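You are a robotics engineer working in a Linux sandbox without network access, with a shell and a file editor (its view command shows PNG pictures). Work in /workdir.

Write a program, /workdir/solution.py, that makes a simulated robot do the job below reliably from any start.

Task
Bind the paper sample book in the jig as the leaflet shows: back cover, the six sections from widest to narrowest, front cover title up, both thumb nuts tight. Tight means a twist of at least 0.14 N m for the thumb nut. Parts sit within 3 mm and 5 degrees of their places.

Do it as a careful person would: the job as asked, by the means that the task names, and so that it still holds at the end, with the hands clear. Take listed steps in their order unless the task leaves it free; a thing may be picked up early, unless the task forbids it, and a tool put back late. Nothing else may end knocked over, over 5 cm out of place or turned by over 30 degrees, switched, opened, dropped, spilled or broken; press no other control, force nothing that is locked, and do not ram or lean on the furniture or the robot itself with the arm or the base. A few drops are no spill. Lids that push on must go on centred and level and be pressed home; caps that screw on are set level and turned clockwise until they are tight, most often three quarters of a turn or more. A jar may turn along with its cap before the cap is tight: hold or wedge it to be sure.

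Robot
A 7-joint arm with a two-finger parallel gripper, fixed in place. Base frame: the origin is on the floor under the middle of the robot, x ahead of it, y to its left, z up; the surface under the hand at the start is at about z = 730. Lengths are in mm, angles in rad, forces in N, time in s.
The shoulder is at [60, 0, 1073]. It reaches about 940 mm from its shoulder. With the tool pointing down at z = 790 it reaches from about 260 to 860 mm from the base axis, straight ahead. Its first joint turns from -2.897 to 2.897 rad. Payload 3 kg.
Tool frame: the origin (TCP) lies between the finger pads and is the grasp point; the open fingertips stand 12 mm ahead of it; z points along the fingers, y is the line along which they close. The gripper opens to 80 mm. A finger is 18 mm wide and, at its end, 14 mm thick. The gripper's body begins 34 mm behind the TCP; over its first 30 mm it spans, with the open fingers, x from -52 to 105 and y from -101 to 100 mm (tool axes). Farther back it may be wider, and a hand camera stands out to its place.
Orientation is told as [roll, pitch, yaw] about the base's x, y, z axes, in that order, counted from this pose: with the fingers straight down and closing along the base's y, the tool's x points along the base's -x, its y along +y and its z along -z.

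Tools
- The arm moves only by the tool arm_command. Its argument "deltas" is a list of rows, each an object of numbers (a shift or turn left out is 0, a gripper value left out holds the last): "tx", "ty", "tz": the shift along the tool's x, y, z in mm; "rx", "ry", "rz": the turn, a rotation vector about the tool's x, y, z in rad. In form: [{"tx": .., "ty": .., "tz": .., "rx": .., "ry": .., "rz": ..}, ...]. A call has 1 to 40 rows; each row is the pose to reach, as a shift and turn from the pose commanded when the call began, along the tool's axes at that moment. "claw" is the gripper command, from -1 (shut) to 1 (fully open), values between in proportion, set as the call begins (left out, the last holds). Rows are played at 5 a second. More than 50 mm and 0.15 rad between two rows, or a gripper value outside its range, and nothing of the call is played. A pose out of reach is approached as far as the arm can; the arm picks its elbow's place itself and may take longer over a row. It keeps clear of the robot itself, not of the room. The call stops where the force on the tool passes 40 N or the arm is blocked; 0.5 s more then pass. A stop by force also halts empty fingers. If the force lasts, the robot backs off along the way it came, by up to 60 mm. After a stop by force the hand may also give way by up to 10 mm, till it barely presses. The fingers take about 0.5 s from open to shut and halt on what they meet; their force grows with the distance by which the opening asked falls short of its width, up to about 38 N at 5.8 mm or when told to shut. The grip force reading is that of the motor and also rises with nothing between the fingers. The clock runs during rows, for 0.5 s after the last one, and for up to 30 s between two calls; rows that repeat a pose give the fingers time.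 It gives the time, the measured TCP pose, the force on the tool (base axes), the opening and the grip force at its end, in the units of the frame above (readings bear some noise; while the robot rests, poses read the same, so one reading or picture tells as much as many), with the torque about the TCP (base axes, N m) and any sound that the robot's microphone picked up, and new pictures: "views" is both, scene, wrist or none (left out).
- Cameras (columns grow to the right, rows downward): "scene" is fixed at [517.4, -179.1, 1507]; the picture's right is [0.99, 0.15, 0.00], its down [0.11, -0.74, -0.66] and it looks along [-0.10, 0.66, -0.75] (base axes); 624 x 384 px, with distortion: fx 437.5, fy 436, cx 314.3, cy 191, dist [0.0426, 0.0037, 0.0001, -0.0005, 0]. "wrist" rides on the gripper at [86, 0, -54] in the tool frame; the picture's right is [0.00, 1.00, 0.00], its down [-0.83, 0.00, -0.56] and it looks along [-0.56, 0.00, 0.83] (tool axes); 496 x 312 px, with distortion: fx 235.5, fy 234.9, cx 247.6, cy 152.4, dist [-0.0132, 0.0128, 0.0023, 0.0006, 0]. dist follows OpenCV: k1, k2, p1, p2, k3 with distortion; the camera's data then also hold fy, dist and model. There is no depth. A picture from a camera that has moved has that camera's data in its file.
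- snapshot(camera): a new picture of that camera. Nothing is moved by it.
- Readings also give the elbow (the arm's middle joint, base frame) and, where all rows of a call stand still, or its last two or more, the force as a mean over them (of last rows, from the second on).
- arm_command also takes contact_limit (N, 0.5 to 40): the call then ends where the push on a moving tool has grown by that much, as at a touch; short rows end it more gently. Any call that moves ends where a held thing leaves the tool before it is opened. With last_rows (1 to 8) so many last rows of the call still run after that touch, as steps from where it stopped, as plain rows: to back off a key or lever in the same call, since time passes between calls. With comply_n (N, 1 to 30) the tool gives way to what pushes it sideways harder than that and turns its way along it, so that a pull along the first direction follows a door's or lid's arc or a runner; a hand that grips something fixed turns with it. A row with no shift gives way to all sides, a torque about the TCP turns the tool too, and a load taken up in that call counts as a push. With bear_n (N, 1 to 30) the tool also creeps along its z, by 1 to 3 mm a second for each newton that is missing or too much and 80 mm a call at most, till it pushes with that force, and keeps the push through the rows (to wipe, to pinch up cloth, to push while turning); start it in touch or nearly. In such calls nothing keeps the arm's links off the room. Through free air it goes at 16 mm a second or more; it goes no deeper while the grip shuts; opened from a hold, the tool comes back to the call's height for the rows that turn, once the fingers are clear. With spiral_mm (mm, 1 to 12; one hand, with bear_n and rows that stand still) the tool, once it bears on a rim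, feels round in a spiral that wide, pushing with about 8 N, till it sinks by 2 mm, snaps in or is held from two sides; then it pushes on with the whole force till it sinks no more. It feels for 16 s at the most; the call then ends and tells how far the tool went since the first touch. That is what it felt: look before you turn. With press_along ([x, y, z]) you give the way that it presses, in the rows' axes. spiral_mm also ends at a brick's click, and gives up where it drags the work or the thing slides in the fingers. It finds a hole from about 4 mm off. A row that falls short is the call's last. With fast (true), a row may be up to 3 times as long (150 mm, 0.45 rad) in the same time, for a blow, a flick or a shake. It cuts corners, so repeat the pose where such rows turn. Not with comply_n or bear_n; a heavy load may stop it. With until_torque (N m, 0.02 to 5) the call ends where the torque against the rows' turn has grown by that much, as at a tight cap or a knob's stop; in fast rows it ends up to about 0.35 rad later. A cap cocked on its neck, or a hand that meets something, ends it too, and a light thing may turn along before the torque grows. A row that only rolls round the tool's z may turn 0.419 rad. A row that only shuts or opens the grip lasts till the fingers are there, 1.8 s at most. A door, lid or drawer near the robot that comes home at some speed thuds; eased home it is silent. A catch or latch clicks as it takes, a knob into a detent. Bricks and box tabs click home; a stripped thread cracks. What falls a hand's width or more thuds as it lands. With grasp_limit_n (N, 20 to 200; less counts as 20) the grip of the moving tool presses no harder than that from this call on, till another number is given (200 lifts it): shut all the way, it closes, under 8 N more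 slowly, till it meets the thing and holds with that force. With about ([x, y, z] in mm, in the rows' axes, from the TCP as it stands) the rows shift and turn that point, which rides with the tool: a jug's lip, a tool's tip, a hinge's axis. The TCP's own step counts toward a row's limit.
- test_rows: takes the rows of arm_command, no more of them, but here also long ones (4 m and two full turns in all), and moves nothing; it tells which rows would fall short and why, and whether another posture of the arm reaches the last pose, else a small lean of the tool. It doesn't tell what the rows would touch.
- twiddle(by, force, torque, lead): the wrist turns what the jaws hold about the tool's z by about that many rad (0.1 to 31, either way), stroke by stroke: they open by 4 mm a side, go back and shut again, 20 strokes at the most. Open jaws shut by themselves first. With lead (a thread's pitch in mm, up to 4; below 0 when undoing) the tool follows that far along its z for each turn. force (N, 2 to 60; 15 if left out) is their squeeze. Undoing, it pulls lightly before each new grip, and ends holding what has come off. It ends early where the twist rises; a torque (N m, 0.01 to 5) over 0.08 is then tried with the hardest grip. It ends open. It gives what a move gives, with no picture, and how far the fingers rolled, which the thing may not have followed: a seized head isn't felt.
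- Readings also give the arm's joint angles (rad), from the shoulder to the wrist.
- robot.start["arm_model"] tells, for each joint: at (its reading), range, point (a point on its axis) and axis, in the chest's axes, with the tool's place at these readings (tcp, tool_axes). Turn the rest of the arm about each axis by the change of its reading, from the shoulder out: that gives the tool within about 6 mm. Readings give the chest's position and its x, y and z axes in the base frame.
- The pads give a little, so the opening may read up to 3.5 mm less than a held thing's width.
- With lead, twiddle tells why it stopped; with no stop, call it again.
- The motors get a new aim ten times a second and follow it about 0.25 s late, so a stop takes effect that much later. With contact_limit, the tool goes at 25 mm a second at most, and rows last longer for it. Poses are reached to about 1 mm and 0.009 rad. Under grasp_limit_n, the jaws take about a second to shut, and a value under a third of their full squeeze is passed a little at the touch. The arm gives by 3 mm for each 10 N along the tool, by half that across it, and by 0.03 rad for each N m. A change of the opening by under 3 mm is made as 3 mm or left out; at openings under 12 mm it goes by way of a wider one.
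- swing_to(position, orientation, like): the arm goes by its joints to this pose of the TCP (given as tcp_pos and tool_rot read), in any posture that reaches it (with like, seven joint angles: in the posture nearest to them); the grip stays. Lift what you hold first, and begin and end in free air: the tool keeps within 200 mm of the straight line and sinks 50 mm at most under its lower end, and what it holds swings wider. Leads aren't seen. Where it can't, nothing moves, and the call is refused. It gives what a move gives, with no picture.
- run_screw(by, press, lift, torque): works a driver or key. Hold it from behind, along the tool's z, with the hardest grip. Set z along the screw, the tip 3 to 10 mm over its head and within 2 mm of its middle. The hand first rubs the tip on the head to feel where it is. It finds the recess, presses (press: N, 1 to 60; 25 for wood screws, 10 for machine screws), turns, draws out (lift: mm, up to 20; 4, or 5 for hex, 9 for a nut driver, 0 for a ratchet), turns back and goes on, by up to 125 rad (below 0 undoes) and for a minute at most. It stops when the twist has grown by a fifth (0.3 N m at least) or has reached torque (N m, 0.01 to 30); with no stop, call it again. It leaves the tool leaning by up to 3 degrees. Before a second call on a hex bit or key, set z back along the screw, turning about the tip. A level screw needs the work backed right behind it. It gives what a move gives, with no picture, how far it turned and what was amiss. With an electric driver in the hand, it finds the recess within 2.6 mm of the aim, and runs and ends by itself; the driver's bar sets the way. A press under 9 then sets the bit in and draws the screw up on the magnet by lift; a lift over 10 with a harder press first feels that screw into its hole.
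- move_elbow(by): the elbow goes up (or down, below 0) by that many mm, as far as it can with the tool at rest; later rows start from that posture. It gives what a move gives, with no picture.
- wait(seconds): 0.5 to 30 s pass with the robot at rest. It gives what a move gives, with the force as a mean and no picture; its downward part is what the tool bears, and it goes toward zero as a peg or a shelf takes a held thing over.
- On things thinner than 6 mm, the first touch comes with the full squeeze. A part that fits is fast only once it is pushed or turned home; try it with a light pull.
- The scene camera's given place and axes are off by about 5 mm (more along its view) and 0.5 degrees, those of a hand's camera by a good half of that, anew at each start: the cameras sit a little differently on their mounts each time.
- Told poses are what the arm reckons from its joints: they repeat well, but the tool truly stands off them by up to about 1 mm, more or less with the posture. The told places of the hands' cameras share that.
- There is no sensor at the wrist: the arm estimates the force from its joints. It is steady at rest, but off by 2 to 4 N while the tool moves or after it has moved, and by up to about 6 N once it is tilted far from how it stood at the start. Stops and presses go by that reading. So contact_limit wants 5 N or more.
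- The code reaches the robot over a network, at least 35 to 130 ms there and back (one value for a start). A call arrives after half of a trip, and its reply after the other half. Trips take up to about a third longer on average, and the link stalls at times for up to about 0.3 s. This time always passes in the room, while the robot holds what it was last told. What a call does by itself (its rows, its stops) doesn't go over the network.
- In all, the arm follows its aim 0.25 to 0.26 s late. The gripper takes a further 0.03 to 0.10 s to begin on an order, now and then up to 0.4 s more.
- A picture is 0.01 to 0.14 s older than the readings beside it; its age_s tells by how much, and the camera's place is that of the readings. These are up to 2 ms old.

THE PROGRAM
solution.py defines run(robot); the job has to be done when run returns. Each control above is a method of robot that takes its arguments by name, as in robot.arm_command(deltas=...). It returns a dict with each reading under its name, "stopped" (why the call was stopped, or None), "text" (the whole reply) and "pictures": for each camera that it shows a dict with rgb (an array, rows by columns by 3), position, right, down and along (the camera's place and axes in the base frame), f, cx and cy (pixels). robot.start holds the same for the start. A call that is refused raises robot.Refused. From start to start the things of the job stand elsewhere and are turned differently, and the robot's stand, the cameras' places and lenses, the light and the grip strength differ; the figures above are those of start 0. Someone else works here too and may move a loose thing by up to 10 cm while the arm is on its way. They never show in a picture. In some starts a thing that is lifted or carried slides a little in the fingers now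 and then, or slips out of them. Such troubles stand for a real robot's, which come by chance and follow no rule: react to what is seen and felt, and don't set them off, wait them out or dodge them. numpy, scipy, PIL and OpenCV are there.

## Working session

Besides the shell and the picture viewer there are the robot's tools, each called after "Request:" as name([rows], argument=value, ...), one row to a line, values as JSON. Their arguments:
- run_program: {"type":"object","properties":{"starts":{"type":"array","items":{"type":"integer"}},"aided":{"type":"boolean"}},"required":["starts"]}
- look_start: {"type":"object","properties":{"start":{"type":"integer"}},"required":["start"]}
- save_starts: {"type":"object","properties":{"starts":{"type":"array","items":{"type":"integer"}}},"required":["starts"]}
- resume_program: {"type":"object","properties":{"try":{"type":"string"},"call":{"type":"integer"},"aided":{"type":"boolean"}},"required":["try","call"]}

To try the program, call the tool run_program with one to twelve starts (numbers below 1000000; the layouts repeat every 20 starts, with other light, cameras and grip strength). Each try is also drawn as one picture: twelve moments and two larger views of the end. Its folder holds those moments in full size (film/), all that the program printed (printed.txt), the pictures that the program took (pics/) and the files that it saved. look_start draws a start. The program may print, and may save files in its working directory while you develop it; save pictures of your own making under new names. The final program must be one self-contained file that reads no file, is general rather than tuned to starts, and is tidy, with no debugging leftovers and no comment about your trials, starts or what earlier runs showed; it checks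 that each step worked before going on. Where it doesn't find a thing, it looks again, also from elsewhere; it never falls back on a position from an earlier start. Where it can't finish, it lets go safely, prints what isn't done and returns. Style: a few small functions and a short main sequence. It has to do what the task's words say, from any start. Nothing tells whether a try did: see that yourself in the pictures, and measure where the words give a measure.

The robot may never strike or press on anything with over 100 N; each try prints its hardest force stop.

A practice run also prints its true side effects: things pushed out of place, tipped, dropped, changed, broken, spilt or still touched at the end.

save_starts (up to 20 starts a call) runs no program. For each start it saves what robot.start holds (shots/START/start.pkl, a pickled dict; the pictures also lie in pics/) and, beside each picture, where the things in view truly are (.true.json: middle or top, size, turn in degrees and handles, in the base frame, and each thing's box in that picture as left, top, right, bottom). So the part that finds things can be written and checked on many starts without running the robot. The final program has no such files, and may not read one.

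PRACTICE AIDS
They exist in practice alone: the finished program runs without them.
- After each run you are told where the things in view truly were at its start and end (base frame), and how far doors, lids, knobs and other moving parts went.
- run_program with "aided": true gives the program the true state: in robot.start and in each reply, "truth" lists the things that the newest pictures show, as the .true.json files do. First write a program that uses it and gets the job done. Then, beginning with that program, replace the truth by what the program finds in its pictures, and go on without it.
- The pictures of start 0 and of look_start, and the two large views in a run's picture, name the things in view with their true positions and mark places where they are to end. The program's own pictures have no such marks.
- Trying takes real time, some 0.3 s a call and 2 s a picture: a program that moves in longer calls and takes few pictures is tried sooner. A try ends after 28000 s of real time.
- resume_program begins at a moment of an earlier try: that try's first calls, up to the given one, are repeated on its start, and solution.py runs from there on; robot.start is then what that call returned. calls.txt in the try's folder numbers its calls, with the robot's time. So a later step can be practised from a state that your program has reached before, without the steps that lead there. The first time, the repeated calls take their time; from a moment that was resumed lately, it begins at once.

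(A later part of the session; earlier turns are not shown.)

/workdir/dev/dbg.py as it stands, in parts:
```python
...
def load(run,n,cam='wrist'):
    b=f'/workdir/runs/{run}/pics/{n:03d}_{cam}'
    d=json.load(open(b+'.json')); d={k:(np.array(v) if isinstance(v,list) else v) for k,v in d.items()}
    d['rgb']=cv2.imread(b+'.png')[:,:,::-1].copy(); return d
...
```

```bash
cd /workdir; cat dev/mech.py dev/dbg.py dev/base.py dev/t1.py; echo ------; cat runs/005_start0/solution.py; echo ------; cat runs/006_start0/solution.py
```

```text
from vis import *
from dbg import p6
FINGERTIP=12.0
FLIP=np.array([-1,1,-1,-1,1,-1.])
def wrap(a): return (a+np.pi)%(2*np.pi)-np.pi
def bearing(f): return np.arctan2(f[1,3],f[0,3])
def wrist(f): return wrap(heading(f)-bearing(f)-0.785)
def steps_of(m): return np.r_[m[:3,3],Rotation.from_matrix(m[:3,:3]).as_rotvec()]
def up(f,dz): return pose(z=dz)@f
inv=np.linalg.inv
class Arm:
    def __init__(s,robot):
        s.robot=robot; s.mount=np.eye(4); s.read(robot.start); s.aim=s.hand
    def read(s,reply):
        s.reply=reply; s.hand=pose(*reply['tcp_pos']); s.hand[:3,:3]=Rotation.from_euler('xyz',reply['tool_rot']).as_matrix()
        s.opening=reply['gripper_width']
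        if reply['stopped']: s.aim=s.hand; print('   STOP',reply['stopped'])
        return reply['stopped']
    def play(s,frames,**o):
        rows=[dict(zip(('tx','ty','tz','rx','ry','rz'),(steps_of(inv(s.aim)@f)*FLIP).tolist())) for f in frames]
        s.aim=frames[-1]
        return s.read(s.robot.arm_command(deltas=rows,**o))
    def move(s,goal,step=40,**o):
        a=s.aim; turn=wrist(goal)-wrist(a)+wrap(bearing(goal)-bearing(a))
        shift=goal[:3,3]-a[:3,3]
        lean=steps_of(inv(a@pose(yaw=turn))@goal)[3:]
        n=int(max(np.linalg.norm(shift)/step,(abs(turn)+np.linalg.norm(lean))/0.13)-1e-6)+1
        fr=[pose(*shift*t)@a@pose(yaw=turn*t)@nudge(np.r_[0,0,0,lean*t]) for t in np.arange(1,n+1)/n]
        for i in range(0,n,20):
            st=s.play(fr[i:i+20],**o)
            if st: return st
    def travel(s,goal,z):
        z=max(z,goal[2,3])
        if s.aim[2,3]<z-1: s.move(up(s.aim,z-s.aim[2,3]))
        s.move(up(goal,z-goal[2,3]))
        if z>goal[2,3]: s.move(goal)
    def jaws(s,w,**o): return s.play([s.aim]*2,claw=float(np.clip(w/40-1,-1,1)),**o)
    def settle(s,goal,tol=0.35,arm=45,tries=6):
        s.move(goal)
        for k in range(tries):
            e=steps_of(inv(s.hand)@goal)
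            miss=np.hypot(e[0],abs(e[1])+arm*abs(e[5]))
            if miss<tol: break
            s.play([s.aim@nudge(e*0.6)])
        print('   settle',k,round(miss,2),np.round(e*[1,1,1,1e3,1e3,1e3],2))
    def look(s):
        r=s.robot.snapshot(camera='wrist')
        w=s.opening/2
        fingers=[carry(s.hand,np.vstack([box(-10,10,w-1.5,w+15,-13,12),box(-12,12,w+6,w+27,30,36)])*(1,k,1)) for k in (1,-1)]
        return View(r['pictures']['wrist'],s.mount,fingers)
import cv2, numpy as np, json, os
def load(run,n,cam='wrist'):
    b=f'/workdir/runs/{run}/pics/{n:03d}_{cam}'
    d=json.load(open(b+'.json')); d={k:(np.array(v) if isinstance(v,list) else v) for k,v in d.items()}
    d['rgb']=cv2.imread(b+'.png')[:,:,::-1].copy(); return d
def overlay(M,view,items,sc=2,text='',gamma=0.8):
    im=cv2.resize((255*(view.rgb[:,:,::-1]/255)**gamma).astype(np.uint8),None,fx=sc,fy=sc,interpolation=cv2.INTER_CUBIC)
    for part,where in items:
        e=M.Evidence(view,part,where,2)
        if not len(e.pixels): continue
        d,t=e.nearest(0.8)
        for p,o in zip(e.pixels,(abs(d)<0.8)&(t>0.2)):
            cv2.circle(im,tuple(np.round(((p+.5)*sc-.5)*16).astype(int)),14,(0,255,0) if o else (255,0,255),-1,cv2.LINE_AA,4)
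    cv2.putText(im,text,(5,18),0,0.55,(255,255,255),3);cv2.putText(im,text,(5,18),0,0.55,(0,0,0),1)
    return im
def tile(ims,out,cols=2):
    ims=list(ims)
    H=max(i.shape[0] for i in ims);W=max(i.shape[1] for i in ims)
    ims=[cv2.copyMakeBorder(i,0,H-i.shape[0],0,W-i.shape[1],0) for i in ims]
    while len(ims)%cols: ims.append(np.zeros_like(ims[0]))
    cv2.imwrite(out,np.vstack([np.hstack(ims[i:i+cols]) for i in range(0,len(ims),cols)]))
def p6(T):
    from scipy.spatial.transform import Rotation as Ro
    r,p,y=Ro.from_matrix(T[:3,:3]).as_euler('xyz',degrees=True)
    return f'[{T[0,3]:.2f} {T[1,3]:.2f} {T[2,3]:.2f} r{r:.2f} p{p:.2f} y{y:.2f}]'
import numpy as np, cv2, pickle, json
from scipy.spatial.transform import Rotation as Ro
R0=np.diag([-1.,1,-1])
def rot(yaw,roll=0,pitch=0): return Ro.from_euler('xyz',[roll,pitch,yaw]).as_matrix()@R0
class Arm:
    def __init__(s,robot):
        s.r=robot; s.last=robot.start; s.log=[]
    def take(s,r):
        s.last=r; return r
    @property
    def p(s): return np.array(s.last['tcp_pos'],float)
    @property
    def R(s): return Ro.from_euler('xyz',s.last['tool_rot']).as_matrix()@R0
    def go(s,p,R=None,step=40,astep=0.14,hold=0,**kw):
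        R=s.R if R is None else R
        while True:
            d=s.R.T@(np.array(p,float)-s.p); w=Ro.from_matrix(s.R.T@R).as_rotvec()
            n=max(1,int(np.ceil(max(np.linalg.norm(d)/step,np.linalg.norm(w)/astep))))
            m=min(n,40-hold)
            rows=[dict(zip(('tx','ty','tz','rx','ry','rz'),map(float,np.r_[d,w]*(i+1)/n))) for i in range(m)]
            rows+=[rows[-1]]*hold
            r=s.take(s.r.arm_command(deltas=rows,**kw))
            if m==n or r['stopped']: return r
    def snap(s,name,cam='wrist'):
        r=s.r.snapshot(camera=cam)
        s.log.append((name,r,s.last)); pickle.dump(s.log,open('log.pkl','wb'))
        return r

def project(pic,P):
    d=np.asarray(P,float)-pic['position']
    z=d@pic['along']; x=d@pic['right']/z; y=d@pic['down']/z
    k1,k2,p1,p2,k3=pic['dist']; r2=x*x+y*y; g=1+r2*(k1+r2*(k2+r2*k3))
    return np.stack([pic['f']*(x*g+2*p1*x*y+p2*(r2+2*x*x))+pic['cx'],pic['fy']*(y*g+p1*(r2+2*y*y)+2*p2*x*y)+pic['cy']],-1)
def ortho(pic,c,yaw,z,hx,hy,res):
    xs=np.arange(-hx,hx+1e-6,res); ys=np.arange(hy,-hy-1e-6,-res)
    X,Y=np.meshgrid(xs,ys); cs,sn=np.cos(yaw),np.sin(yaw)
    P=np.stack([c[0]+cs*X-sn*Y,c[1]+sn*X+cs*Y,np.full_like(X,z)],-1)
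    uv=project(pic,P).astype(np.float32)
    return cv2.remap(pic['rgb'],uv[...,0],uv[...,1],cv2.INTER_CUBIC)
def grid(im,hx,hy,res,step=10):
    im=im[:,:,::-1].copy()
    for x in range(-int(hx//step)*step,int(hx)+1,step):
        u=int(round((x+hx)/res)); cv2.line(im,(u,0),(u,12),(255,0,255),1); cv2.putText(im,str(x),(u-10,24),0,0.35,(255,0,255),1)
        for y in range(-int(hy//step)*step,int(hy)+1,step):
            v=int(round((hy-y)/res)); cv2.circle(im,(u,v),1,(255,0,255),-1)
    for y in range(-int(hy//step)*step,int(hy)+1,step):
        v=int(round((hy-y)/res)); cv2.putText(im,str(y),(2,v+4),0,0.35,(255,0,255),1)
    return im
from vis import *
import pickle,json,time
np.set_printoptions(precision=2,suppress=True,linewidth=200)
for s in range(20):
    d=pickle.load(open(f'../shots/{s}/start.pkl','rb'))
    T=json.load(open(f'../shots/{s}/pics/000_scene.true.json'))['things']
    v=View(d['pictures']['scene']); out=[]
    t0=time.time()
    for part in [JIG,BACK]+SECTIONS+[FRONT,NUT]:
        key={'jig':'binding'}.get(part.name,part.name.split()[0])
        ts=[t for t in T if t['name'].startswith(key)]
        f=v.frame; mid=f[:3,3]+f[:3,2]*(750-f[2,3])/f[2,2]
        c=candidates(v,part,mid,600,{'jig':JIG_TOP,'thumb nut':BOARD_TOP}.get(part.name,RAIL_TOP),3 if part is not NUT else 10)
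        e=[min(np.hypot(*(p[:2,3]-t['centre'][:2])) for t in ts) for _,p in c]
        if part is NUT: out.append('nut '+' '.join(f'{sc:.2f}{"*" if x<25 else ""}' for (sc,_),x in zip(c,e)))
        else: out.append(f"{key[:3]} {c[0][0]:.2f}/{c[1][0]:.2f} e{e[0]:.0f}{'!!!' if e[0]>25 else ''}")
    print(s,' | '.join(out),f'{time.time()-t0:.1f}s')
------
import sys, os, pickle
sys.path.insert(0,'/workdir/dev')
from mech import *
import vis, dbg
np.set_printoptions(precision=2,suppress=True,linewidth=200)
IM=[]
def show(v,items,text):
    IM.append(dbg.overlay(vis,v,items,text=text)); cv2.imwrite(f'o{len(IM):02d}.png',IM[-1])
LOG=[]
def run(robot):
    a=Arm(robot)
    look0=a.look
    def look(tag=''):
        v=look0(); LOG.append((tag,v.rgb.astype(np.uint8),v.told,v.frame,a.hand,a.opening)); pickle.dump(LOG,open('log.pkl','wb')); return v
    T={t['name'].split()[0]:t for t in robot.start['truth']}
    def tp(n,z): t=T[n]; return pose(*t['centre'][:2],z,np.radians(t['yaw']))
    jig=tp('binding',JIG_TOP)
    if abs(wrap(heading(jig)+np.pi-bearing(jig)-np.pi/2))>np.pi/2: jig=jig@pose(yaw=np.pi)
    vs=[]
    for yaw,dx,z in [(np.pi/2,20,90),(0,10,90),(np.pi,10,110),(np.pi,0,55)]:
        g=jig@pose(yaw=yaw)@pose(dx,0,z)
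        if abs(wrist(g))>2.6: g=jig@pose(yaw=-yaw-np.pi/2)@pose(dx,0,z)
        a.travel(g,0); vs.append(look('cal'))
    jig,s=fit(JIG,jig,vs,[3,3,.3,.002,.002,.03],[4,4,4,.006,.006,.006]); a.mount=inv(vs[0].told)@vs[0].frame
    print('jig',p6(jig),s,p6(a.mount))
    jig=pose(*jig[:3,3],heading(jig))
    a.jaws(20); a.travel(jig@pose(0,0,17,np.pi),0); a.move(jig@pose(0,0,7,np.pi),step=0.5,contact_limit=5)
    print('touch',a.hand[2,3],a.reply['force']); a.move(up(a.aim,30))
    level=0
    for part in [BACK]+SECTIONS+[FRONT]:
        over=1.0 if part is BACK else 2.5
        g=tp(part.name.split()[0],RAIL_TOP)
        a.travel(g@pose(0,0,70,np.pi),830); a.jaws(part.width+12)
        v=look(part.name); w,s=fit(part,g,[v],[2.5,2.5,.7,.003,.003,.03]); print(part.name,p6(w),s)
        gp=pose(w[0,3],w[1,3],RAIL_TOP,heading(w))@pose(0,0,FINGERTIP-over,np.pi)
        a.move(up(gp,12)); a.move(gp,step=4,contact_limit=8)
        a.jaws(0,grasp_limit_n=25); print(' grip',a.opening,a.reply['grip_force'],a.reply['force'],a.reply['time'])
        grip=inv(a.hand)@w; print(' expect',p6(grip))
        a.move(up(a.aim,20))
        v=look('held '+part.name); h,s=fit(part,a.hand@grip,[v],[1.5,1,1,.01,.02,.015]); grip=inv(a.hand)@h; print(' held',p6(grip),s,a.opening)
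        place=jig@pose(0,29-part.width/2,level)
        hover=(10 if part is BACK else POST_TIP+5)-level
        a.travel(up(place,hover)@inv(grip),825)
        v=look('held '+part.name); h,s=fit(part,a.hand@grip,[v],[1.5,1,1,.01,.02,.015]); grip=inv(a.hand)@h; print(' held',p6(grip),s,a.opening)
        show(v,[(part,h)],part.name)
        a.settle(up(place,hover-3)@inv(grip))
        if part is not BACK:
            a.move(up(a.aim,-9),step=1,contact_limit=6); print(' in',p6(inv(place)@a.hand@grip),a.reply['force'])
            v=look('in '+part.name); h,s=fit(part,a.hand@grip,[v],[1.5,1,1,.01,.02,.015]); print(' held',p6(inv(a.hand)@h),s); show(v,[(part,h)],'in')
            if hover-12>6: a.move(up(a.aim,6-(hover-12)),step=4,contact_limit=8)
        a.move(up(a.aim,-10),step=0.8,contact_limit=6); print(' down',p6(inv(place)@a.hand@grip),a.reply['force'],a.hand[2,3]-JIG_TOP-level)
        a.jaws(part.width+8); print(' open',a.reply['force'])
        a.move(up(a.aim,60)); a.jaws(80)
        v=look('placed '+part.name); w,s=fit(part,place,[v],[1,1,1,.01,.01,.01]); j,sj=fit(JIG,jig,[v],[1,1,.5,.002,.002,.01])
        print(' placed',p6(inv(place)@w),s,'jig',p6(inv(jig)@j),sj); show(v,[(part,w),(JIG,j)],'placed')
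        level+=part.height
    pickle.dump((jig,a.mount),open('state.pkl','wb'))
------
import sys, os, pickle
sys.path.insert(0,'/workdir/dev')
from mech import *
import vis, dbg
np.set_printoptions(precision=2,suppress=True,linewidth=200)
IM=[]
def show(v,items,text):
    IM.append(dbg.overlay(vis,v,items,text=text)); cv2.imwrite(f'o{len(IM):02d}.png',IM[-1])
LOG=[]
def run(robot):
    a=Arm(robot)
    jig,a.mount=pickle.load(open('/workdir/runs/005_start0/state.pkl','rb')); jig=up(jig,-1)
    look0=a.look
    def look(tag=''):
        v=look0(); LOG.append((tag,v.rgb.astype(np.uint8),v.told,v.frame,a.hand,a.opening)); pickle.dump(LOG,open('log.pkl','wb')); return v
    P=Part('posts','brass',0,0,0,[posts(20,44,53)])
    v=look('posts'); b,s=fit(P,jig,[v],[1,1,.3,.001,.001,.01]); print('posts',p6(inv(jig)@b),s); show(v,[(P,b)],'posts')
    a.move(jig@pose(0,20,110,np.pi/2)@pose(-20,0,0));v2=look('posts'); b2,s=fit(P,jig,[v2],[1,1,.3,.001,.001,.01]); print('posts',p6(inv(jig)@b2),s); show(v2,[(P,b2)],'posts')
    b,s=fit(P,jig,[v,v2],[1,1,1,.001,.001,.01]); print('posts',p6(inv(jig)@b),s)
    for (x,y,yaw),px in (((270,593,-45),-40),((489,341,-39),40)):
        g=pose(x,y,BOARD_TOP,np.radians(yaw+180))
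        a.travel(g@pose(55,0,45),830); a.jaws(36)
        v=look('nut'); w,s=fit(NUT,g,[v],[2.5,2.5,.5,1e-4,1e-4,1e-4]); print('nut',p6(w),s); show(v,[(NUT,w)],'nut')
        gp=up(pose(*w[:2,3],BOARD_TOP,heading(g)),14.5)
        a.move(up(gp,20)); v=look('nut'); w2,s=fit(NUT,g,[v],[2.5,2.5,.5,1e-4,1e-4,1e-4]); print('nut',p6(w2),s); show(v,[(NUT,w2)],'nut')
        a.move(gp,step=4,contact_limit=8); a.jaws(0,grasp_limit_n=25); print(' grip',a.opening,a.reply['grip_force'])
        grip=inv(a.hand)@w; print(' expect',p6(grip))
        a.move(up(a.aim,20))
        v=look('held nut'); h,s=fit(NUT,a.hand@grip,[v],[1,1,.5,.01,.02,1e-4]); print(' held',p6(inv(a.hand)@h),s); show(v,[(NUT,h)],'held')
        grip=pose(grip[0,3],0,grip[2,3])
        place=b@pose(px,20,53,np.pi)
        a.travel(up(place,6)@inv(grip),825)
        v=look('held nut'); h,s=fit(NUT,a.hand@grip,[v],[1,1,.5,.01,.02,1e-4]); print(' held',p6(inv(a.hand)@h),s); show(v,[(NUT,h),(P,b)],'held')
        a.settle(up(place,2)@inv(grip))
        a.move(up(a.aim,-9),step=0.5,contact_limit=5); print(' in',p6(inv(place)@a.hand@grip),a.reply['force'])
        v=look('on post'); show(v,[],'on post')
        for k in range(4):
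            a.read(robot.twiddle(by=12,force=15,torque=0.2,lead=2.0 if px<0 else 1.0)); a.aim=a.hand
            print(a.reply['text']); print({k:v for k,v in a.reply.items() if k not in ('text','truth')}); print(' at',p6(inv(place)@a.hand@grip))
            v=look('twiddled'); show(v,[],'twiddled')
            if a.reply['stopped'] or 'twist' in a.reply['text']: break
        a.move(up(a.aim,50))
    a.jaws(80); a.travel(jig@pose(0,20,80,np.pi/2)@pose(-20,0,0),860); look('end')
```

```bash
cd /workdir; cat shots/0/pics/000_scene.true.json | head -c 5000; echo; python3 - <<'E'
import json,numpy as np
for s in range(20):
    T=json.load(open(f'shots/{s}/pics/000_scene.true.json'))['things']
    print(s,len(T),[ (t['name'][:12],[round(c) for c in t['centre']],round(t['yaw'])) for t in T if any(k in t['name'] for k in ('leaf','binding','board'))])
E
cat runs/005_start0/printed.txt | head -80
```

```text
{"time_s": 0.0, "things": [{"name": "binding jig", "centre": [402.0, 504.0, 739.0], "size": [170.0, 94.0, 19.0], "yaw": 128.0, "tilt": 0, "foot_top_z": [730.0, 749.0], "box": [276, 156, 346, 220]}, {"name": "back cover", "centre": [134.0, 593.0, 775.0], "size": [134.0, 58.0, 53.0], "yaw": -45.0, "tilt": 0, "foot_top_z": [749.0, 802.0], "box": [186, 118, 233, 165]}, {"name": "blue paper section", "centre": [597.0, 322.0, 752.0], "size": [130.0, 56.0, 6.0], "yaw": -39.0, "tilt": 0, "foot_top_z": [749.0, 755.0], "box": [358, 231, 426, 289]}, {"name": "green paper section", "centre": [300.0, 759.0, 752.0], "size": [130.0, 52.0, 6.0], "yaw": -45.0, "tilt": 0, "foot_top_z": [749.0, 755.0], "box": [266, 94, 309, 127]}, {"name": "yellow paper section", "centre": [194.0, 653.0, 752.0], "size": [130.0, 48.0, 6.0], "yaw": -45.0, "tilt": 0, "foot_top_z": [749.0, 755.0], "box": [218, 115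, 260, 150]}, {"name": "orange paper section", "centre": [505.0, 209.0, 752.0], "size": [130.0, 44.0, 6.0], "yaw": -39.0, "tilt": 0, "foot_top_z": [749.0, 755.0], "box": [306, 273, 373, 337]}, {"name": "pink paper section", "centre": [648.0, 384.0, 752.0], "size": [130.0, 40.0, 6.0], "yaw": -39.0, "tilt": 0, "foot_top_z": [749.0, 755.0], "box": [387, 213, 448, 263]}, {"name": "red paper section", "centre": [246.0, 706.0, 752.0], "size": [130.0, 36.0, 6.0], "yaw": -45.0, "tilt": 0, "foot_top_z": [749.0, 755.0], "box": [245, 106, 282, 137]}, {"name": "front cover", "centre": [549.0, 263.0, 751.0], "size": [134.0, 32.0, 4.0], "yaw": -39.0, "tilt": 0, "foot_top_z": [749.0, 753.0], "box": [334, 254, 397, 311]}, {"name": "thumb nut", "centre": [270.0, 593.0, 745.0], "size": [20.0, 19.0, 13.0], "yaw": -45.0, "tilt": 0, "foot_top_z": [739.0, 752.0], "box": [258, 148, 267, 156]}, {"name": "thumb nut", "centre": [489.0, 341.0, 745.0], "size": [20.0, 19.0, 13.0], "yaw": -39.0, "tilt": 0, "foot_top_z": [739.0, 752.0], "box": [333, 240, 343, 250]}, {"name": "left paper board", "centre": [230.0, 661.0, 739.0], "size": [190.0, 300.0, 19.0], "yaw": -45.0, "tilt": 0, "foot_top_z": [730.0, 749.0], "box": [185, 103, 321, 183]}]}
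0 12 [('binding jig', [402, 504, 739], 128), ('left paper b', [230, 661, 739], -45)]
1 12 [('binding jig', [402, 579, 739], 50), ('left paper b', [229, 716, 739], -52)]
2 12 [('binding jig', [495, 537, 739], -45), ('right paper ', [653, 356, 739], -50)]
3 12 [('binding jig', [438, 438, 739], 50), ('left paper b', [268, 634, 739], -37)]
4 12 [('binding jig', [318, 573, 739], -45), ('right paper ', [477, 409, 739], -50)]
5 12 [('binding jig', [391, 528, 739], -32), ('left paper b', [227, 668, 739], -45)]
6 12 [('binding jig', [570, 105, 739], 36), ('right paper ', [570, -129, 739], -103)]
7 13 [('binding jig', [495, 537, 739], -45), ('left paper b', [337, 704, 739], -37), ('right paper ', [655, 383, 739], -49)]
8 12 [('binding jig', [424, 467, 739], -45), ('right paper ', [617, 268, 739], -31)]
9 11 [('binding jig', [354, 608, 739], -45)]
10 12 [('binding jig', [574, -402, 739], 121), ('right paper ', [383, -583, 739], -144)]
11 12 [('binding jig', [389, 573, 739], -45), ('right paper ', [576, 376, 739], -54)]
12 12 [('binding jig', [354, 467, 739], -45), ('right paper ', [496, 299, 739], -47)]
13 12 [('binding jig', [374, 544, 739], 38), ('right paper ', [543, 347, 739], -38)]
14 12 [('binding jig', [297, 568, 739], 134), ('left paper b', [150, 728, 739], -45)]
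15 11 [('binding jig', [386, 553, 739], -164)]
16 12 [('binding jig', [396, 554, 739], -110), ('left paper b', [250, 713, 739], -42)]
17 14 [('binding jig', [367, 439, 739], -168), ('right paper ', [543, 275, 739], -63), ('sample book ', [590, 633, 863], -45), ('left paper b', [226, 587, 739], -44)]
18 12 [('binding jig', [296, 578, 739], -108), ('right paper ', [461, 396, 739], -50)]
19 11 [('binding jig', [381, 537, 739], -121)]
jig [401.17 504.74 745.03 r0.01 p0.00 y-51.74] [0.98] [-1.17 0.12 4.25 r-0.09 p0.43 y-0.14]
   STOP stopped in row 18: the force on the tool changed by as much as was asked; the commanded pose now lies on the row's line, as far along as the tool got
touch 756.0 [-1.8, -0.4, 0.9]
back cover [132.80 593.92 748.79 r-0.12 p0.08 y-44.80] [0.93 0.73]
 grip 57.1 22.6 [-1.3, 0.9, -0.3] 30.6
 expect [0.93 -1.20 -11.31 r-0.23 p0.08 y179.87]
 held [1.11 0.14 -11.58 r-0.61 p-0.08 y-179.91] [0.96 0.81] 57.1
 held [1.17 0.61 -11.30 r-0.61 p-0.19 y-179.82] [0.92 0.78] 57.1
   settle 5 0.48 [ 0.11  0.31 -0.26  1.43 -2.36 -3.62]
   STOP stopped in row 10: the force on the tool passed its limit at 40 N (the readings are from after the stop); the commanded pose is now the measured one
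 down [-0.15 -0.09 0.17 r-0.09 p0.44 y0.09] [-0.8, 1.0, -1.4] 11.5
 open [-1.0, 1.0, -0.7]
 placed [-0.16 0.21 -0.98 r-0.22 p0.16 y-0.00] [0.89 0.76] jig [0.29 -0.10 -0.04 r-0.02 p0.04 y-0.03] [0.93]
blue section [595.12 323.58 748.16 r-0.09 p-0.05 y-39.20] [1.   0.67]
 grip 55.2 22.5 [0.8, -0.4, 0.7] 55.8
 expect [-0.28 0.23 -10.54 r-0.38 p0.07 y-179.92]
 held [-1.25 -0.55 -9.40 r-0.55 p0.15 y-179.94] [1. 1.] 55.2
 held [-1.52 0.16 -9.52 r-0.76 p0.22 y-179.86] [0.98 1.  ] 55.2
   settle 3 0.26 [ 0.21 -0.07  0.15  2.7  -3.31  1.98]
 in [0.28 -0.18 42.05 r-0.25 p0.04 y-0.12] [-0.1, 0.8, -0.2]
 held [-1.19 -0.13 -9.33 r-0.56 p0.20 y-179.86] [0.98 1.  ]
   STOP stopped in row 9: the force on the tool changed by as much as was asked; the commanded pose now lies on the row's line, as far along as the tool got
 down [-0.45 0.02 1.65 r-0.25 p0.04 y-0.12] [0.5, -0.7, 0.6] 11.200000000000045
 open [0.4, -0.4, -0.7]
 placed [-0.85 0.01 -1.03 r-0.19 p-0.04 y-0.09] [0.77 0.79] jig [0.06 -0.02 -0.38 r-0.01 p0.06 y-0.06] [0.8]
green section [298.75 760.24 749.00 r-0.01 p0.07 y-44.77] [0.99 1.  ]
 grip 51.4 22.2 [-0.8, -0.8, 2.4] 83.8
 expect [0.56 -1.69 -10.61 r-0.41 p0.07 y-179.93]
 held [-0.10 -0.10 -10.77 r-0.53 p0.12 y-179.76] [0.99 1.  ] 51.4
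 held [-0.48 -0.23 -10.54 r-0.53 p0.13 y-179.81] [0.99 0.9 ] 51.4
   settle 2 0.29 [-0.16 -0.2   0.16  0.68 -4.76 -0.82]
 in [0.53 -0.19 36.14 r0.04 p-0.27 y0.04] [-0.7, 1.5, -0.7]
 held [-0.35 0.10 -10.76 r-0.60 p0.08 y-179.88] [0.99 0.85]
   STOP stopped in row 10: the force on the tool changed by as much as was asked; the commanded pose now lies on the row's line, as far along as the tool got
 down [1.00 0.08 0.74 r0.04 p-0.27 y0.04] [-0.8, 0.2, 2.4] 11.299999999999955
 open [-1.9, 0.0, 1.8]
 placed [0.23 -1.08 -1.33 r-0.01 p-0.03 y0.41] [0.81 0.79] jig [0.15 -0.33 0.04 r-0.01 p0.03 y-0.01] [0.75]
yellow section [192.84 654.19 748.91 r-0.03 p0.09 y-44.81] [0.92 1.  ]
 grip 47.3 22.2 [1.2, -1.2, 1.0] 113.5
 expect [-0.36 1.25 -11.09 r-0.03 p-0.14 y-179.91]
 held [-0.45 0.06 -10.53 r-0.59 p-0.02 y179.95] [0.99 1.  ] 47.3
 held [-0.48 -0.00 -10.75 r-0.51 p-0.04 y-179.99] [0.99 0.92] 47.3
   settle 5 0.31 [ 0.12 -0.26  0.48  5.07  2.28 -0.6 ]
 in [0.20 -0.40 29.82 r0.29 p0.07 y0.04] [0.6, -0.7, -1.6]
 held [-0.60 -0.07 -10.58 r-0.39 p-0.02 y179.99] [0.99 1.  ]
   STOP stopped in row 11: the force on the tool changed by as much as was asked; the commanded pose now lies on the row's line, as far along as the tool got
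 down [-0.57 -0.61 0.42 r0.00 p0.07 y0.04] [-1.1, -1.9, 0.0] 11.200000000000045
 open [-0.4, -1.7, -0.1]
 placed [-1.32 -0.94 -1.56 r-0.10 p-0.24 y0.14] [0.96 0.6 ] jig [0.26 -0.24 0.19 r-0.01 p0.00 y-0.03] [0.78]
orange section [503.62 210.01 749.33 r0.01 p0.04 y-39.19] [0.85 1.  ]
 grip 43.2 22.0 [-1.7, 0.5, 0.2] 142.2
 expect [-0.29 -0.74 -9.57 r-0.16 p0.15 y179.86]
 held [0.13 -0.45 -9.42 r-0.47 p0.19 y179.92] [0.94 0.9 ] 43.2
 held [0.28 0.33 -9.79 r-0.43 p0.23 y-179.92] [1.   0.96] 43.2
   settle 5 0.44 [-0.02 -0.26  0.22 -0.46  0.98 -3.88]
   STOP stopped in row 7: the force on the tool changed by as much as was asked; the commanded pose now lies on the row's line, as far along as the tool got
 in [0.77 0.55 28.87 r0.09 p-0.17 y0.11] [-1.1, -1.1, 0.3]
 held [0.33 0.05 -9.77 r-0.34 p0.23 y-179.98] [0.98 1.  ]
 down [-0.02 0.59 2.18 r-0.03 p0.23 y0.11] [1.3, 1.4, 3.2] 12.0
 open [0.6, 0.5, 1.1]
 placed [0.49 0.86 -0.85 r-0.02 p-0.05 y-0.03] [0.95 0.83] jig [0.13 -0.05 0.03 r-0.00 p0.01 y-0.03] [0.71]
pink section [646.86 384.55 749.13 r0.00 p0.02 y-39.18] [0.85 1.  ]
 grip 39.4 22.9 [-1.0, -0.5, 1.2] 171.3
 expect [-0.35 -0.72 -9.67 r-0.17 p0.14 y179.93]
 held [0.21 -0.28 -9.67 r-0.29 p0.26 y-179.82] [0.79 1.  ] 39.4
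 held [0.08 -0.02 -10.09 r-0.41 p0.41 y-179.92] [0.98 1.  ] 39.4
   settle 5 0.42 [-0.38  0.08  0.82 -0.18 -1.86 -1.87]
 in [0.79 0.45 19.07 r0.10 p0.01 y-0.01] [0.0, -1.4, -1.0]
 held [0.16 0.31 -9.93 r-0.49 p0.24 y-179.89] [0.97 1.  ]
   STOP stopped in row 12: the force on the tool changed by as much as was asked; the commanded pose now lies on the row's line, as far along as the tool got
 down [0.35 0.52 0.97 r-0.01 p0.01 y-0.01] [-0.6, -1.7, 1.5] 11.100000000000023
 open [-0.4, -1.1, 0.4]
 placed [0.26 0.46 -1.03 r0.14 p0.09 y0.11] [0.88 0.69] jig [0.09 -0.02 0.16 r0.00 p-0.00 y-0.03] [0.73]
red section [245.09 706.61 749.04 r-0.02 p0.06 y-44.81] [1. 1.]
 grip 35.3 22.9 [0.9, -1.3, -0.8] 202.1
 expect [0.01 0.14 -9.46 r-0.02 p0.06 y-179.92]
 held [0.23 0.21 -8.89 r-0.01 p0.10 y-179.90] [1.   0.88] 35.3
 held [0.28 0.14 -9.04 r-0.18 p-0.01 y-179.88] [1.  0.9] 35.3
   settle 1 0.22 [ 0.16  0.04  0.07 -2.2  -5.25  2.48]
 in [0.12 0.23 11.43 r-0.13 p-0.30 y-0.14] [-0.7, -0.3, 0.8]
```

View /workdir/start0/pics/000_scene.png

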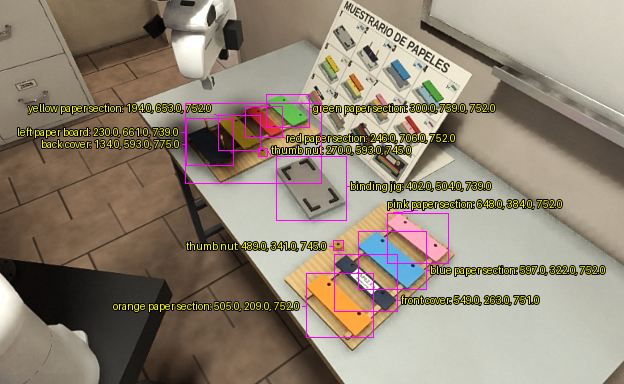

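```bash
cd /workdir; cat dev/mont.py; python3 dev/mont.py v/all_a.png 3 0.95 0.9 $(for s in 0 1 2 3 4 5 6 7 8; do echo shots/$s/pics/000_scene.png; done); python3 dev/mont.py v/all_b.png 3 0.95 0.9 $(for s in 9 10 11 12 13 14 15 16 17 18 19; do echo shots/$s/pics/000_scene.png; done); ls runs/005_start0 runs/005_start0/pics | head -80
```

```text
import sys,cv2,numpy as np,os
def mont(files,out,cols=2,sc=2,gamma=1.0):
    ims=[]
    for f in files:
        im=cv2.imread(f)
        if gamma!=1: im=(255*(im/255.)**gamma).astype(np.uint8)
        im=cv2.resize(im,None,fx=sc,fy=sc,interpolation=cv2.INTER_CUBIC)
        cv2.putText(im,os.path.basename(f),(5,18),0,0.6,(255,0,255),2); ims.append(im)
    H=max(i.shape[0] for i in ims);W=max(i.shape[1] for i in ims)
    ims=[cv2.copyMakeBorder(i,0,H-i.shape[0],0,W-i.shape[1],0) for i in ims]
    while len(ims)%cols: ims.append(np.zeros_like(ims[0]))
    cv2.imwrite(out,np.vstack([np.hstack(ims[i:i+cols]) for i in range(0,len(ims),cols)]))
if __name__=='__main__':
    mont(sys.argv[5:],sys.argv[1],int(sys.argv[2]),float(sys.argv[3]),float(sys.argv[4]))
runs/005_start0:
calls.txt
film
film.png
log.pkl
o01.png
o02.png
o03.png
o04.png
o05.png
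o06.png
o07.png
o08.png
o09.png
o10.png
o11.png
o12.png
o13.png
o14.png
o15.png
o16.png
o17.png
o18.png
o19.png
o20.png
o21.png
o22.png
o23.png
pics
printed.txt
solution.py
state.pkl

runs/005_start0/pics:
000_scene.json
000_scene.png
000_wrist.json
000_wrist.png
002_wrist.json
002_wrist.png
005_wrist.json
005_wrist.png
010_wrist.json
010_wrist.png
012_wrist.json
012_wrist.png
023_wrist.json
023_wrist.png
029_wrist.json
029_wrist.png
034_wrist.json
034_wrist.png
048_wrist.json
048_wrist.png
054_wrist.json
054_wrist.png
060_wrist.json
060_wrist.png
064_wrist.json
064_wrist.png
071_wrist.json
071_wrist.png
079_wrist.json
079_wrist.png
085_wrist.json
085_wrist.png
090_wrist.json
090_wrist.png
095_wrist.json
095_wrist.png
101_wrist.json
101_wrist.png
109_wrist.json
109_wrist.png
115_wrist.json
115_wrist.png
120_wrist.json
120_wrist.png
125_wrist.json
125_wrist.png
```

View /workdir/v/all_a.png

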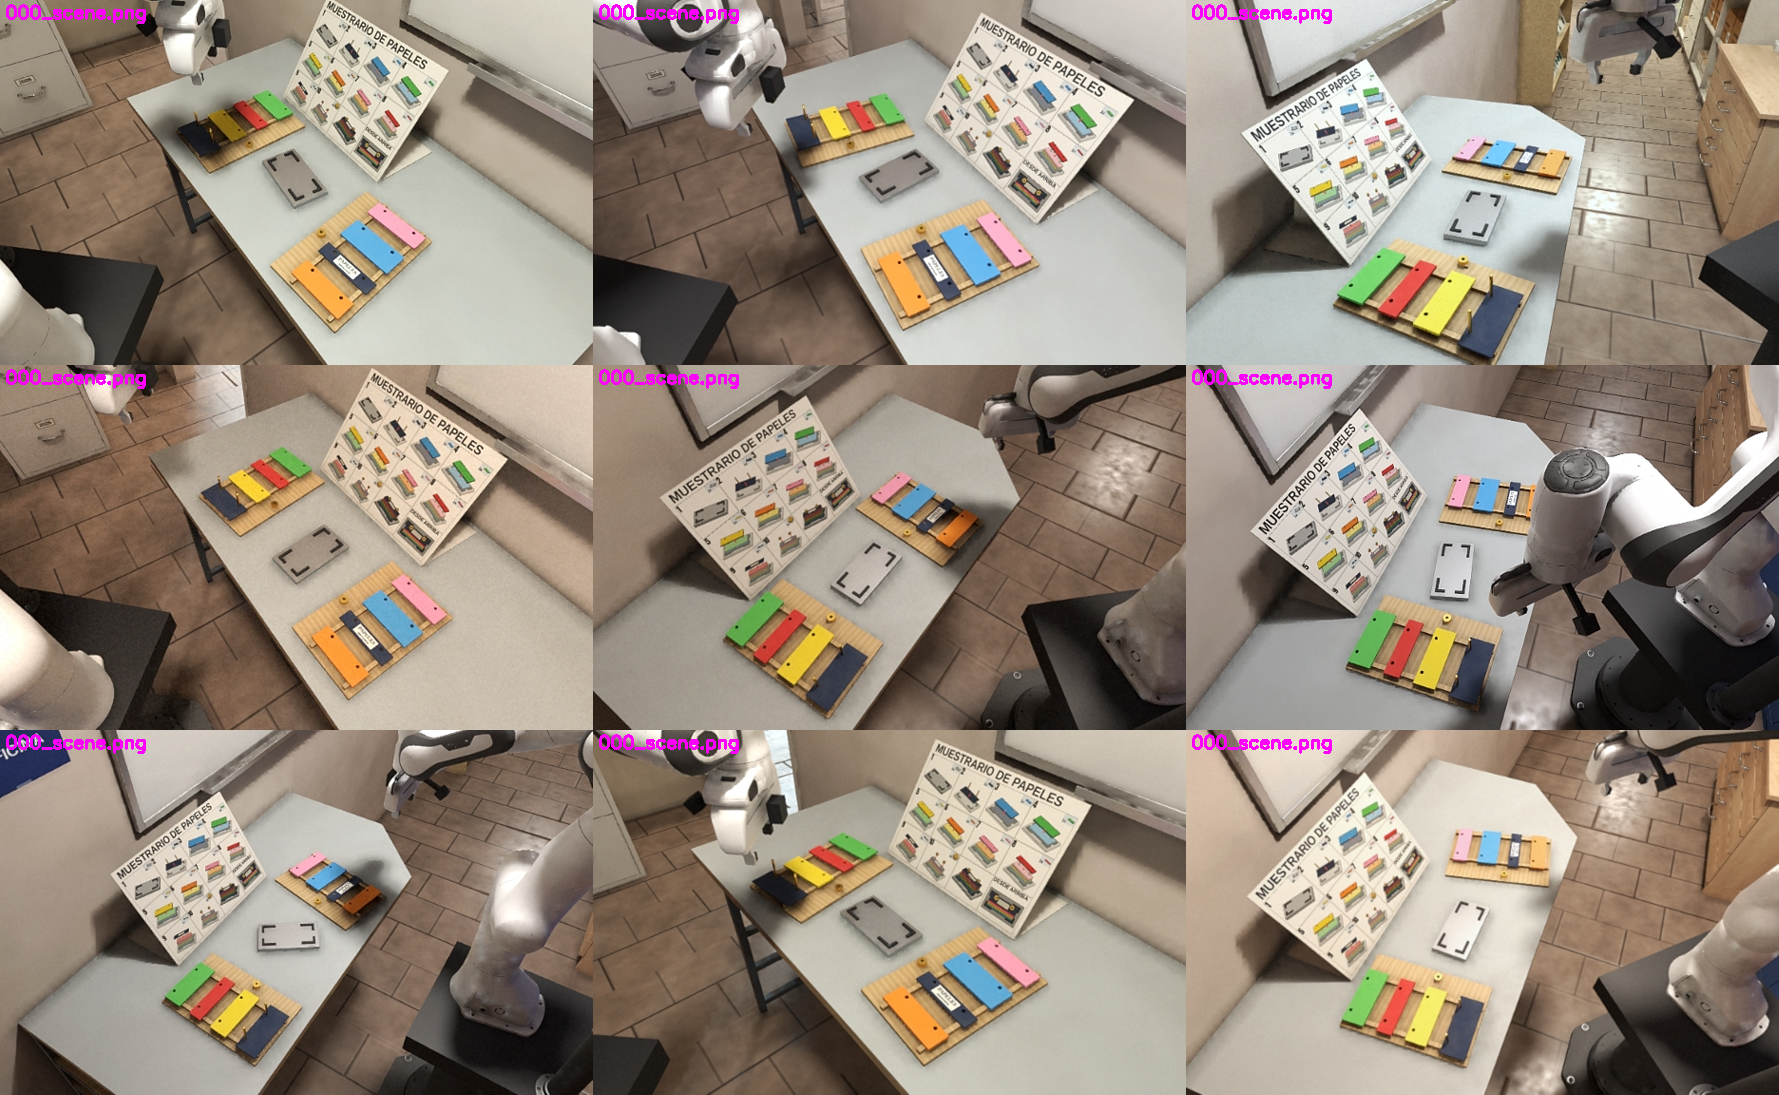

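View /workdir/v/all_b.png

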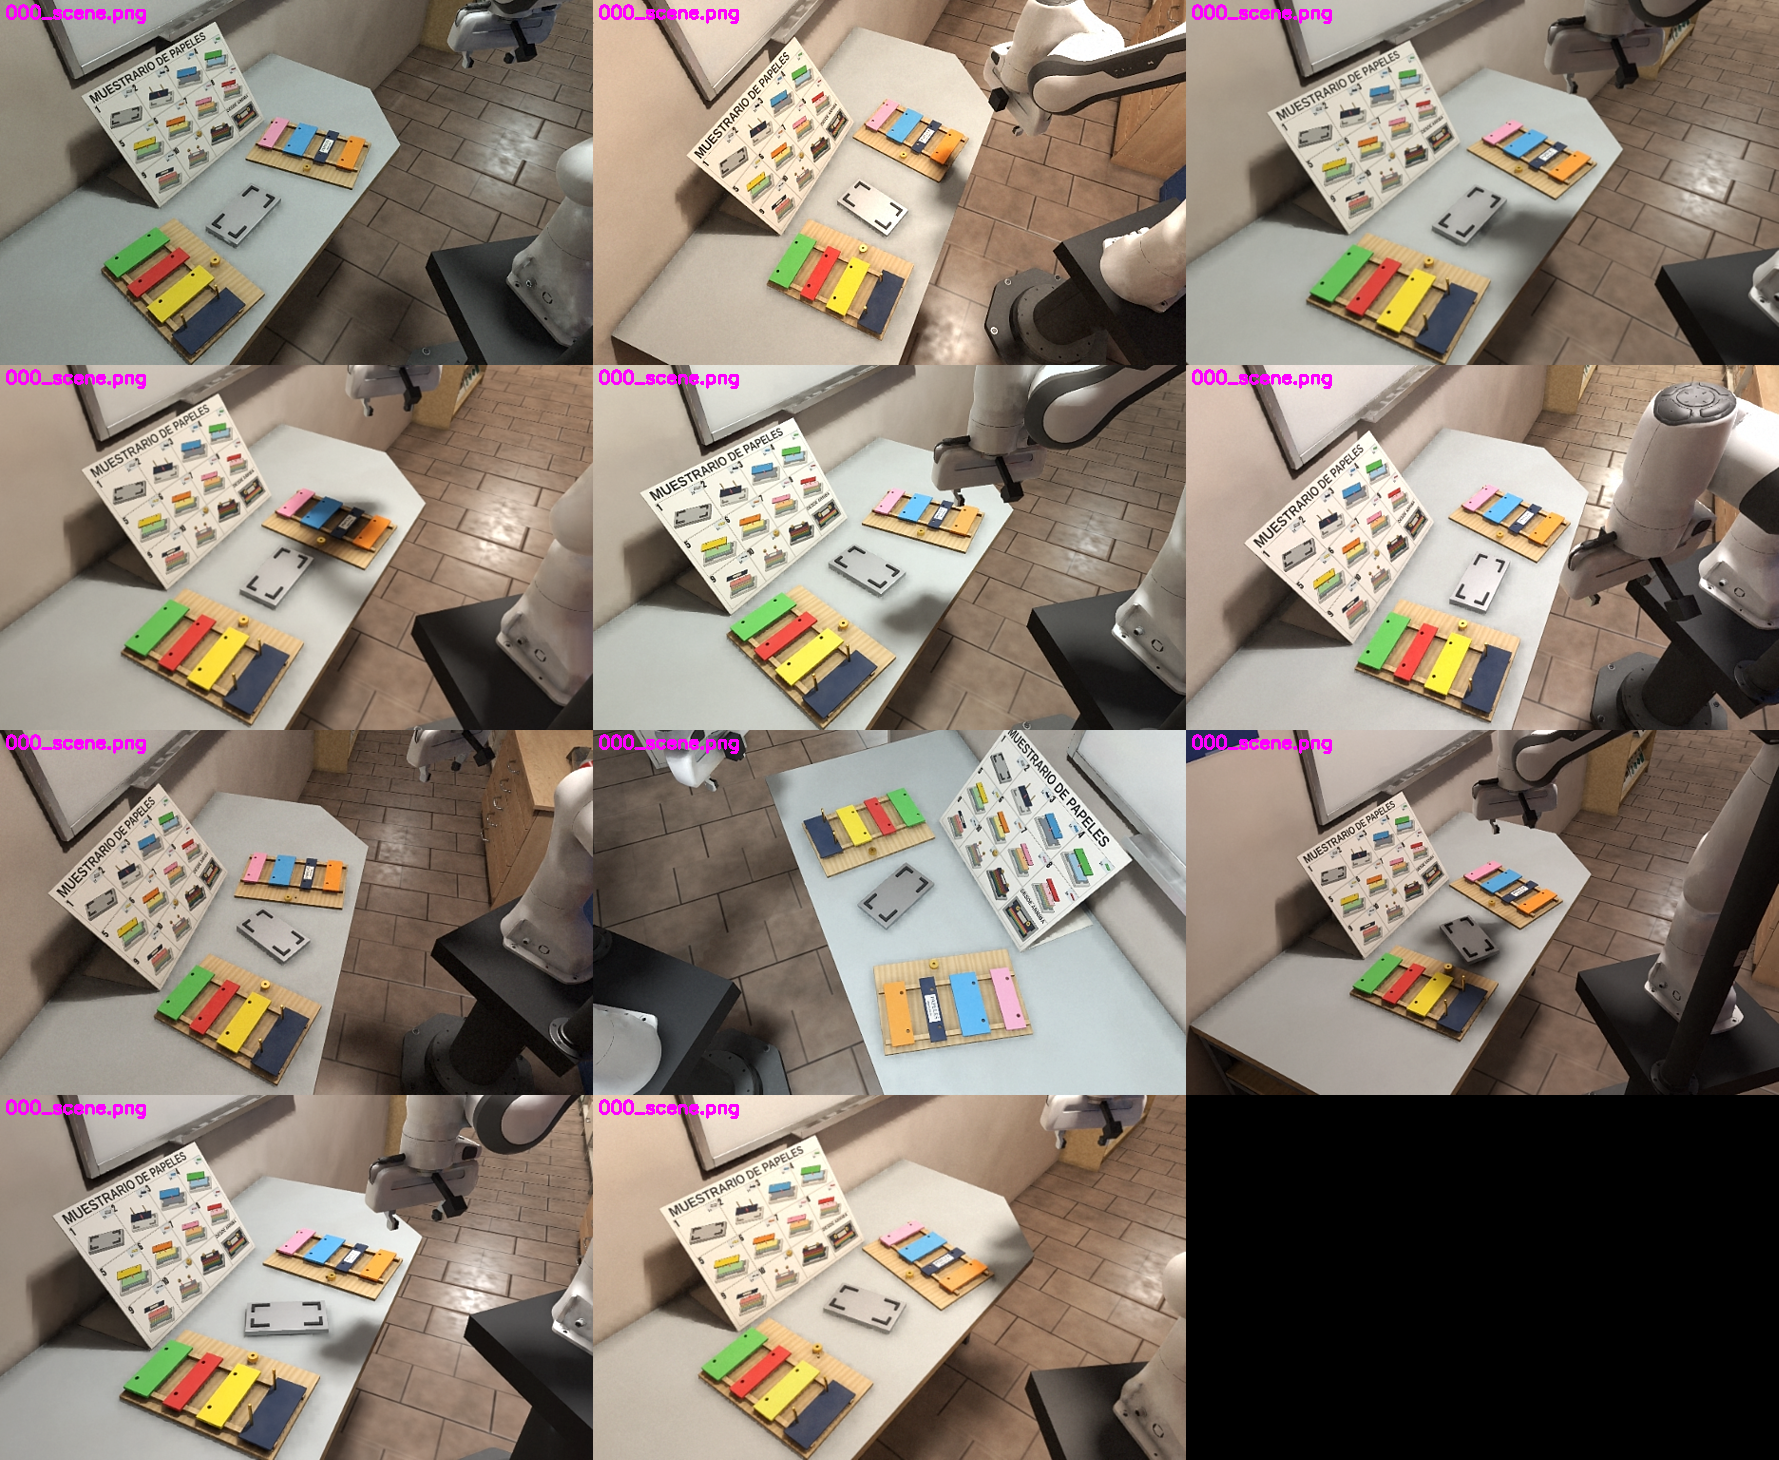

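```bash
cd /workdir; ls v | head -80; ls runs/002_start3/pics runs/003_start0/pics | head -60; cat runs/003_start0/solution.py | head -60
```

```text
a.png
all0.png
all1.png
all_a.png
all_b.png
allw.png
b.png
s0.png
w0.png
runs/002_start3/pics:
000_scene.json
000_scene.png
000_wrist.json
000_wrist.png

runs/003_start0/pics:
000_scene.json
000_scene.png
000_wrist.json
000_wrist.png
004_wrist.json
004_wrist.png
006_wrist.json
006_wrist.png
011_wrist.json
011_wrist.png
016_wrist.json
016_wrist.png
021_wrist.json
021_wrist.png
026_wrist.json
026_wrist.png
030_wrist.json
030_wrist.png
035_wrist.json
035_wrist.png
040_wrist.json
040_wrist.png
045_wrist.json
045_wrist.png
049_wrist.json
049_wrist.png
054_wrist.json
054_wrist.png
import sys, os
sys.path.insert(0,'/workdir/dev')
from base import *
def run(robot):
    print(os.getcwd())
    a=Arm(robot)
    T={t['name']:t for t in robot.start['truth']} if isinstance(robot.start['truth'],list) else robot.start['truth']
    print(T)
    def over(name,dz,yaw,dx=0):
        c=np.array(T[name]['centre'],float)
        R=rot(yaw)
        a.go([a.p[0],a.p[1],max(a.p[2],860)])
        p=c+R[:,0]*dx
        a.go([p[0],p[1],max(860,750+dz)],R)
        r=a.go([p[0],p[1],750+dz],R,hold=1)
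        print(name,p,750+dz,yaw,r['text'])
        r=a.snap(name)
        return r
    r=over('binding jig',150,np.radians(45),0)
    print({k:v for k,v in r.items() if k!='pictures'})
    a.go(a.p+[0,0,60],rot(np.radians(45))@Ro.from_rotvec([0,-0.3,0]).as_matrix()); a.snap('leaflet')
    over('binding jig',60,np.radians(128),0)
    over('binding jig',30,np.radians(38),0)
    over('back cover',100,np.radians(135),0)
    over('back cover',70,np.radians(135),0)
    over('back cover',40,np.radians(135),0)
    over('yellow paper section',60,np.radians(135),0)
    over('yellow paper section',20,np.radians(135),0)
    over('thumb nut',20,np.radians(135),-30)
    over('front cover',50,np.radians(141),0)
    over('front cover',20,np.radians(141),0)
```

```bash
cd /workdir; python3 dev/mont.py v/a.png 2 1.9 0.85 runs/003_start0/pics/004_wrist.png runs/003_start0/pics/006_wrist.png runs/003_start0/pics/011_wrist.png runs/003_start0/pics/016_wrist.png; python3 - <<'E'
import cv2
im=cv2.imread('/workdir/shots/16/pics/000_scene.png')[0:240,380:624]
im2=cv2.imread('/workdir/shots/7/pics/000_scene.png')[0:240,290:534]
import numpy as np
cv2.imwrite('/workdir/v/b.png',cv2.resize(np.hstack([im,im2]),None,fx=3.7,fy=3.7,interpolation=cv2.INTER_CUBIC))
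E
```

```text
(no output)
```

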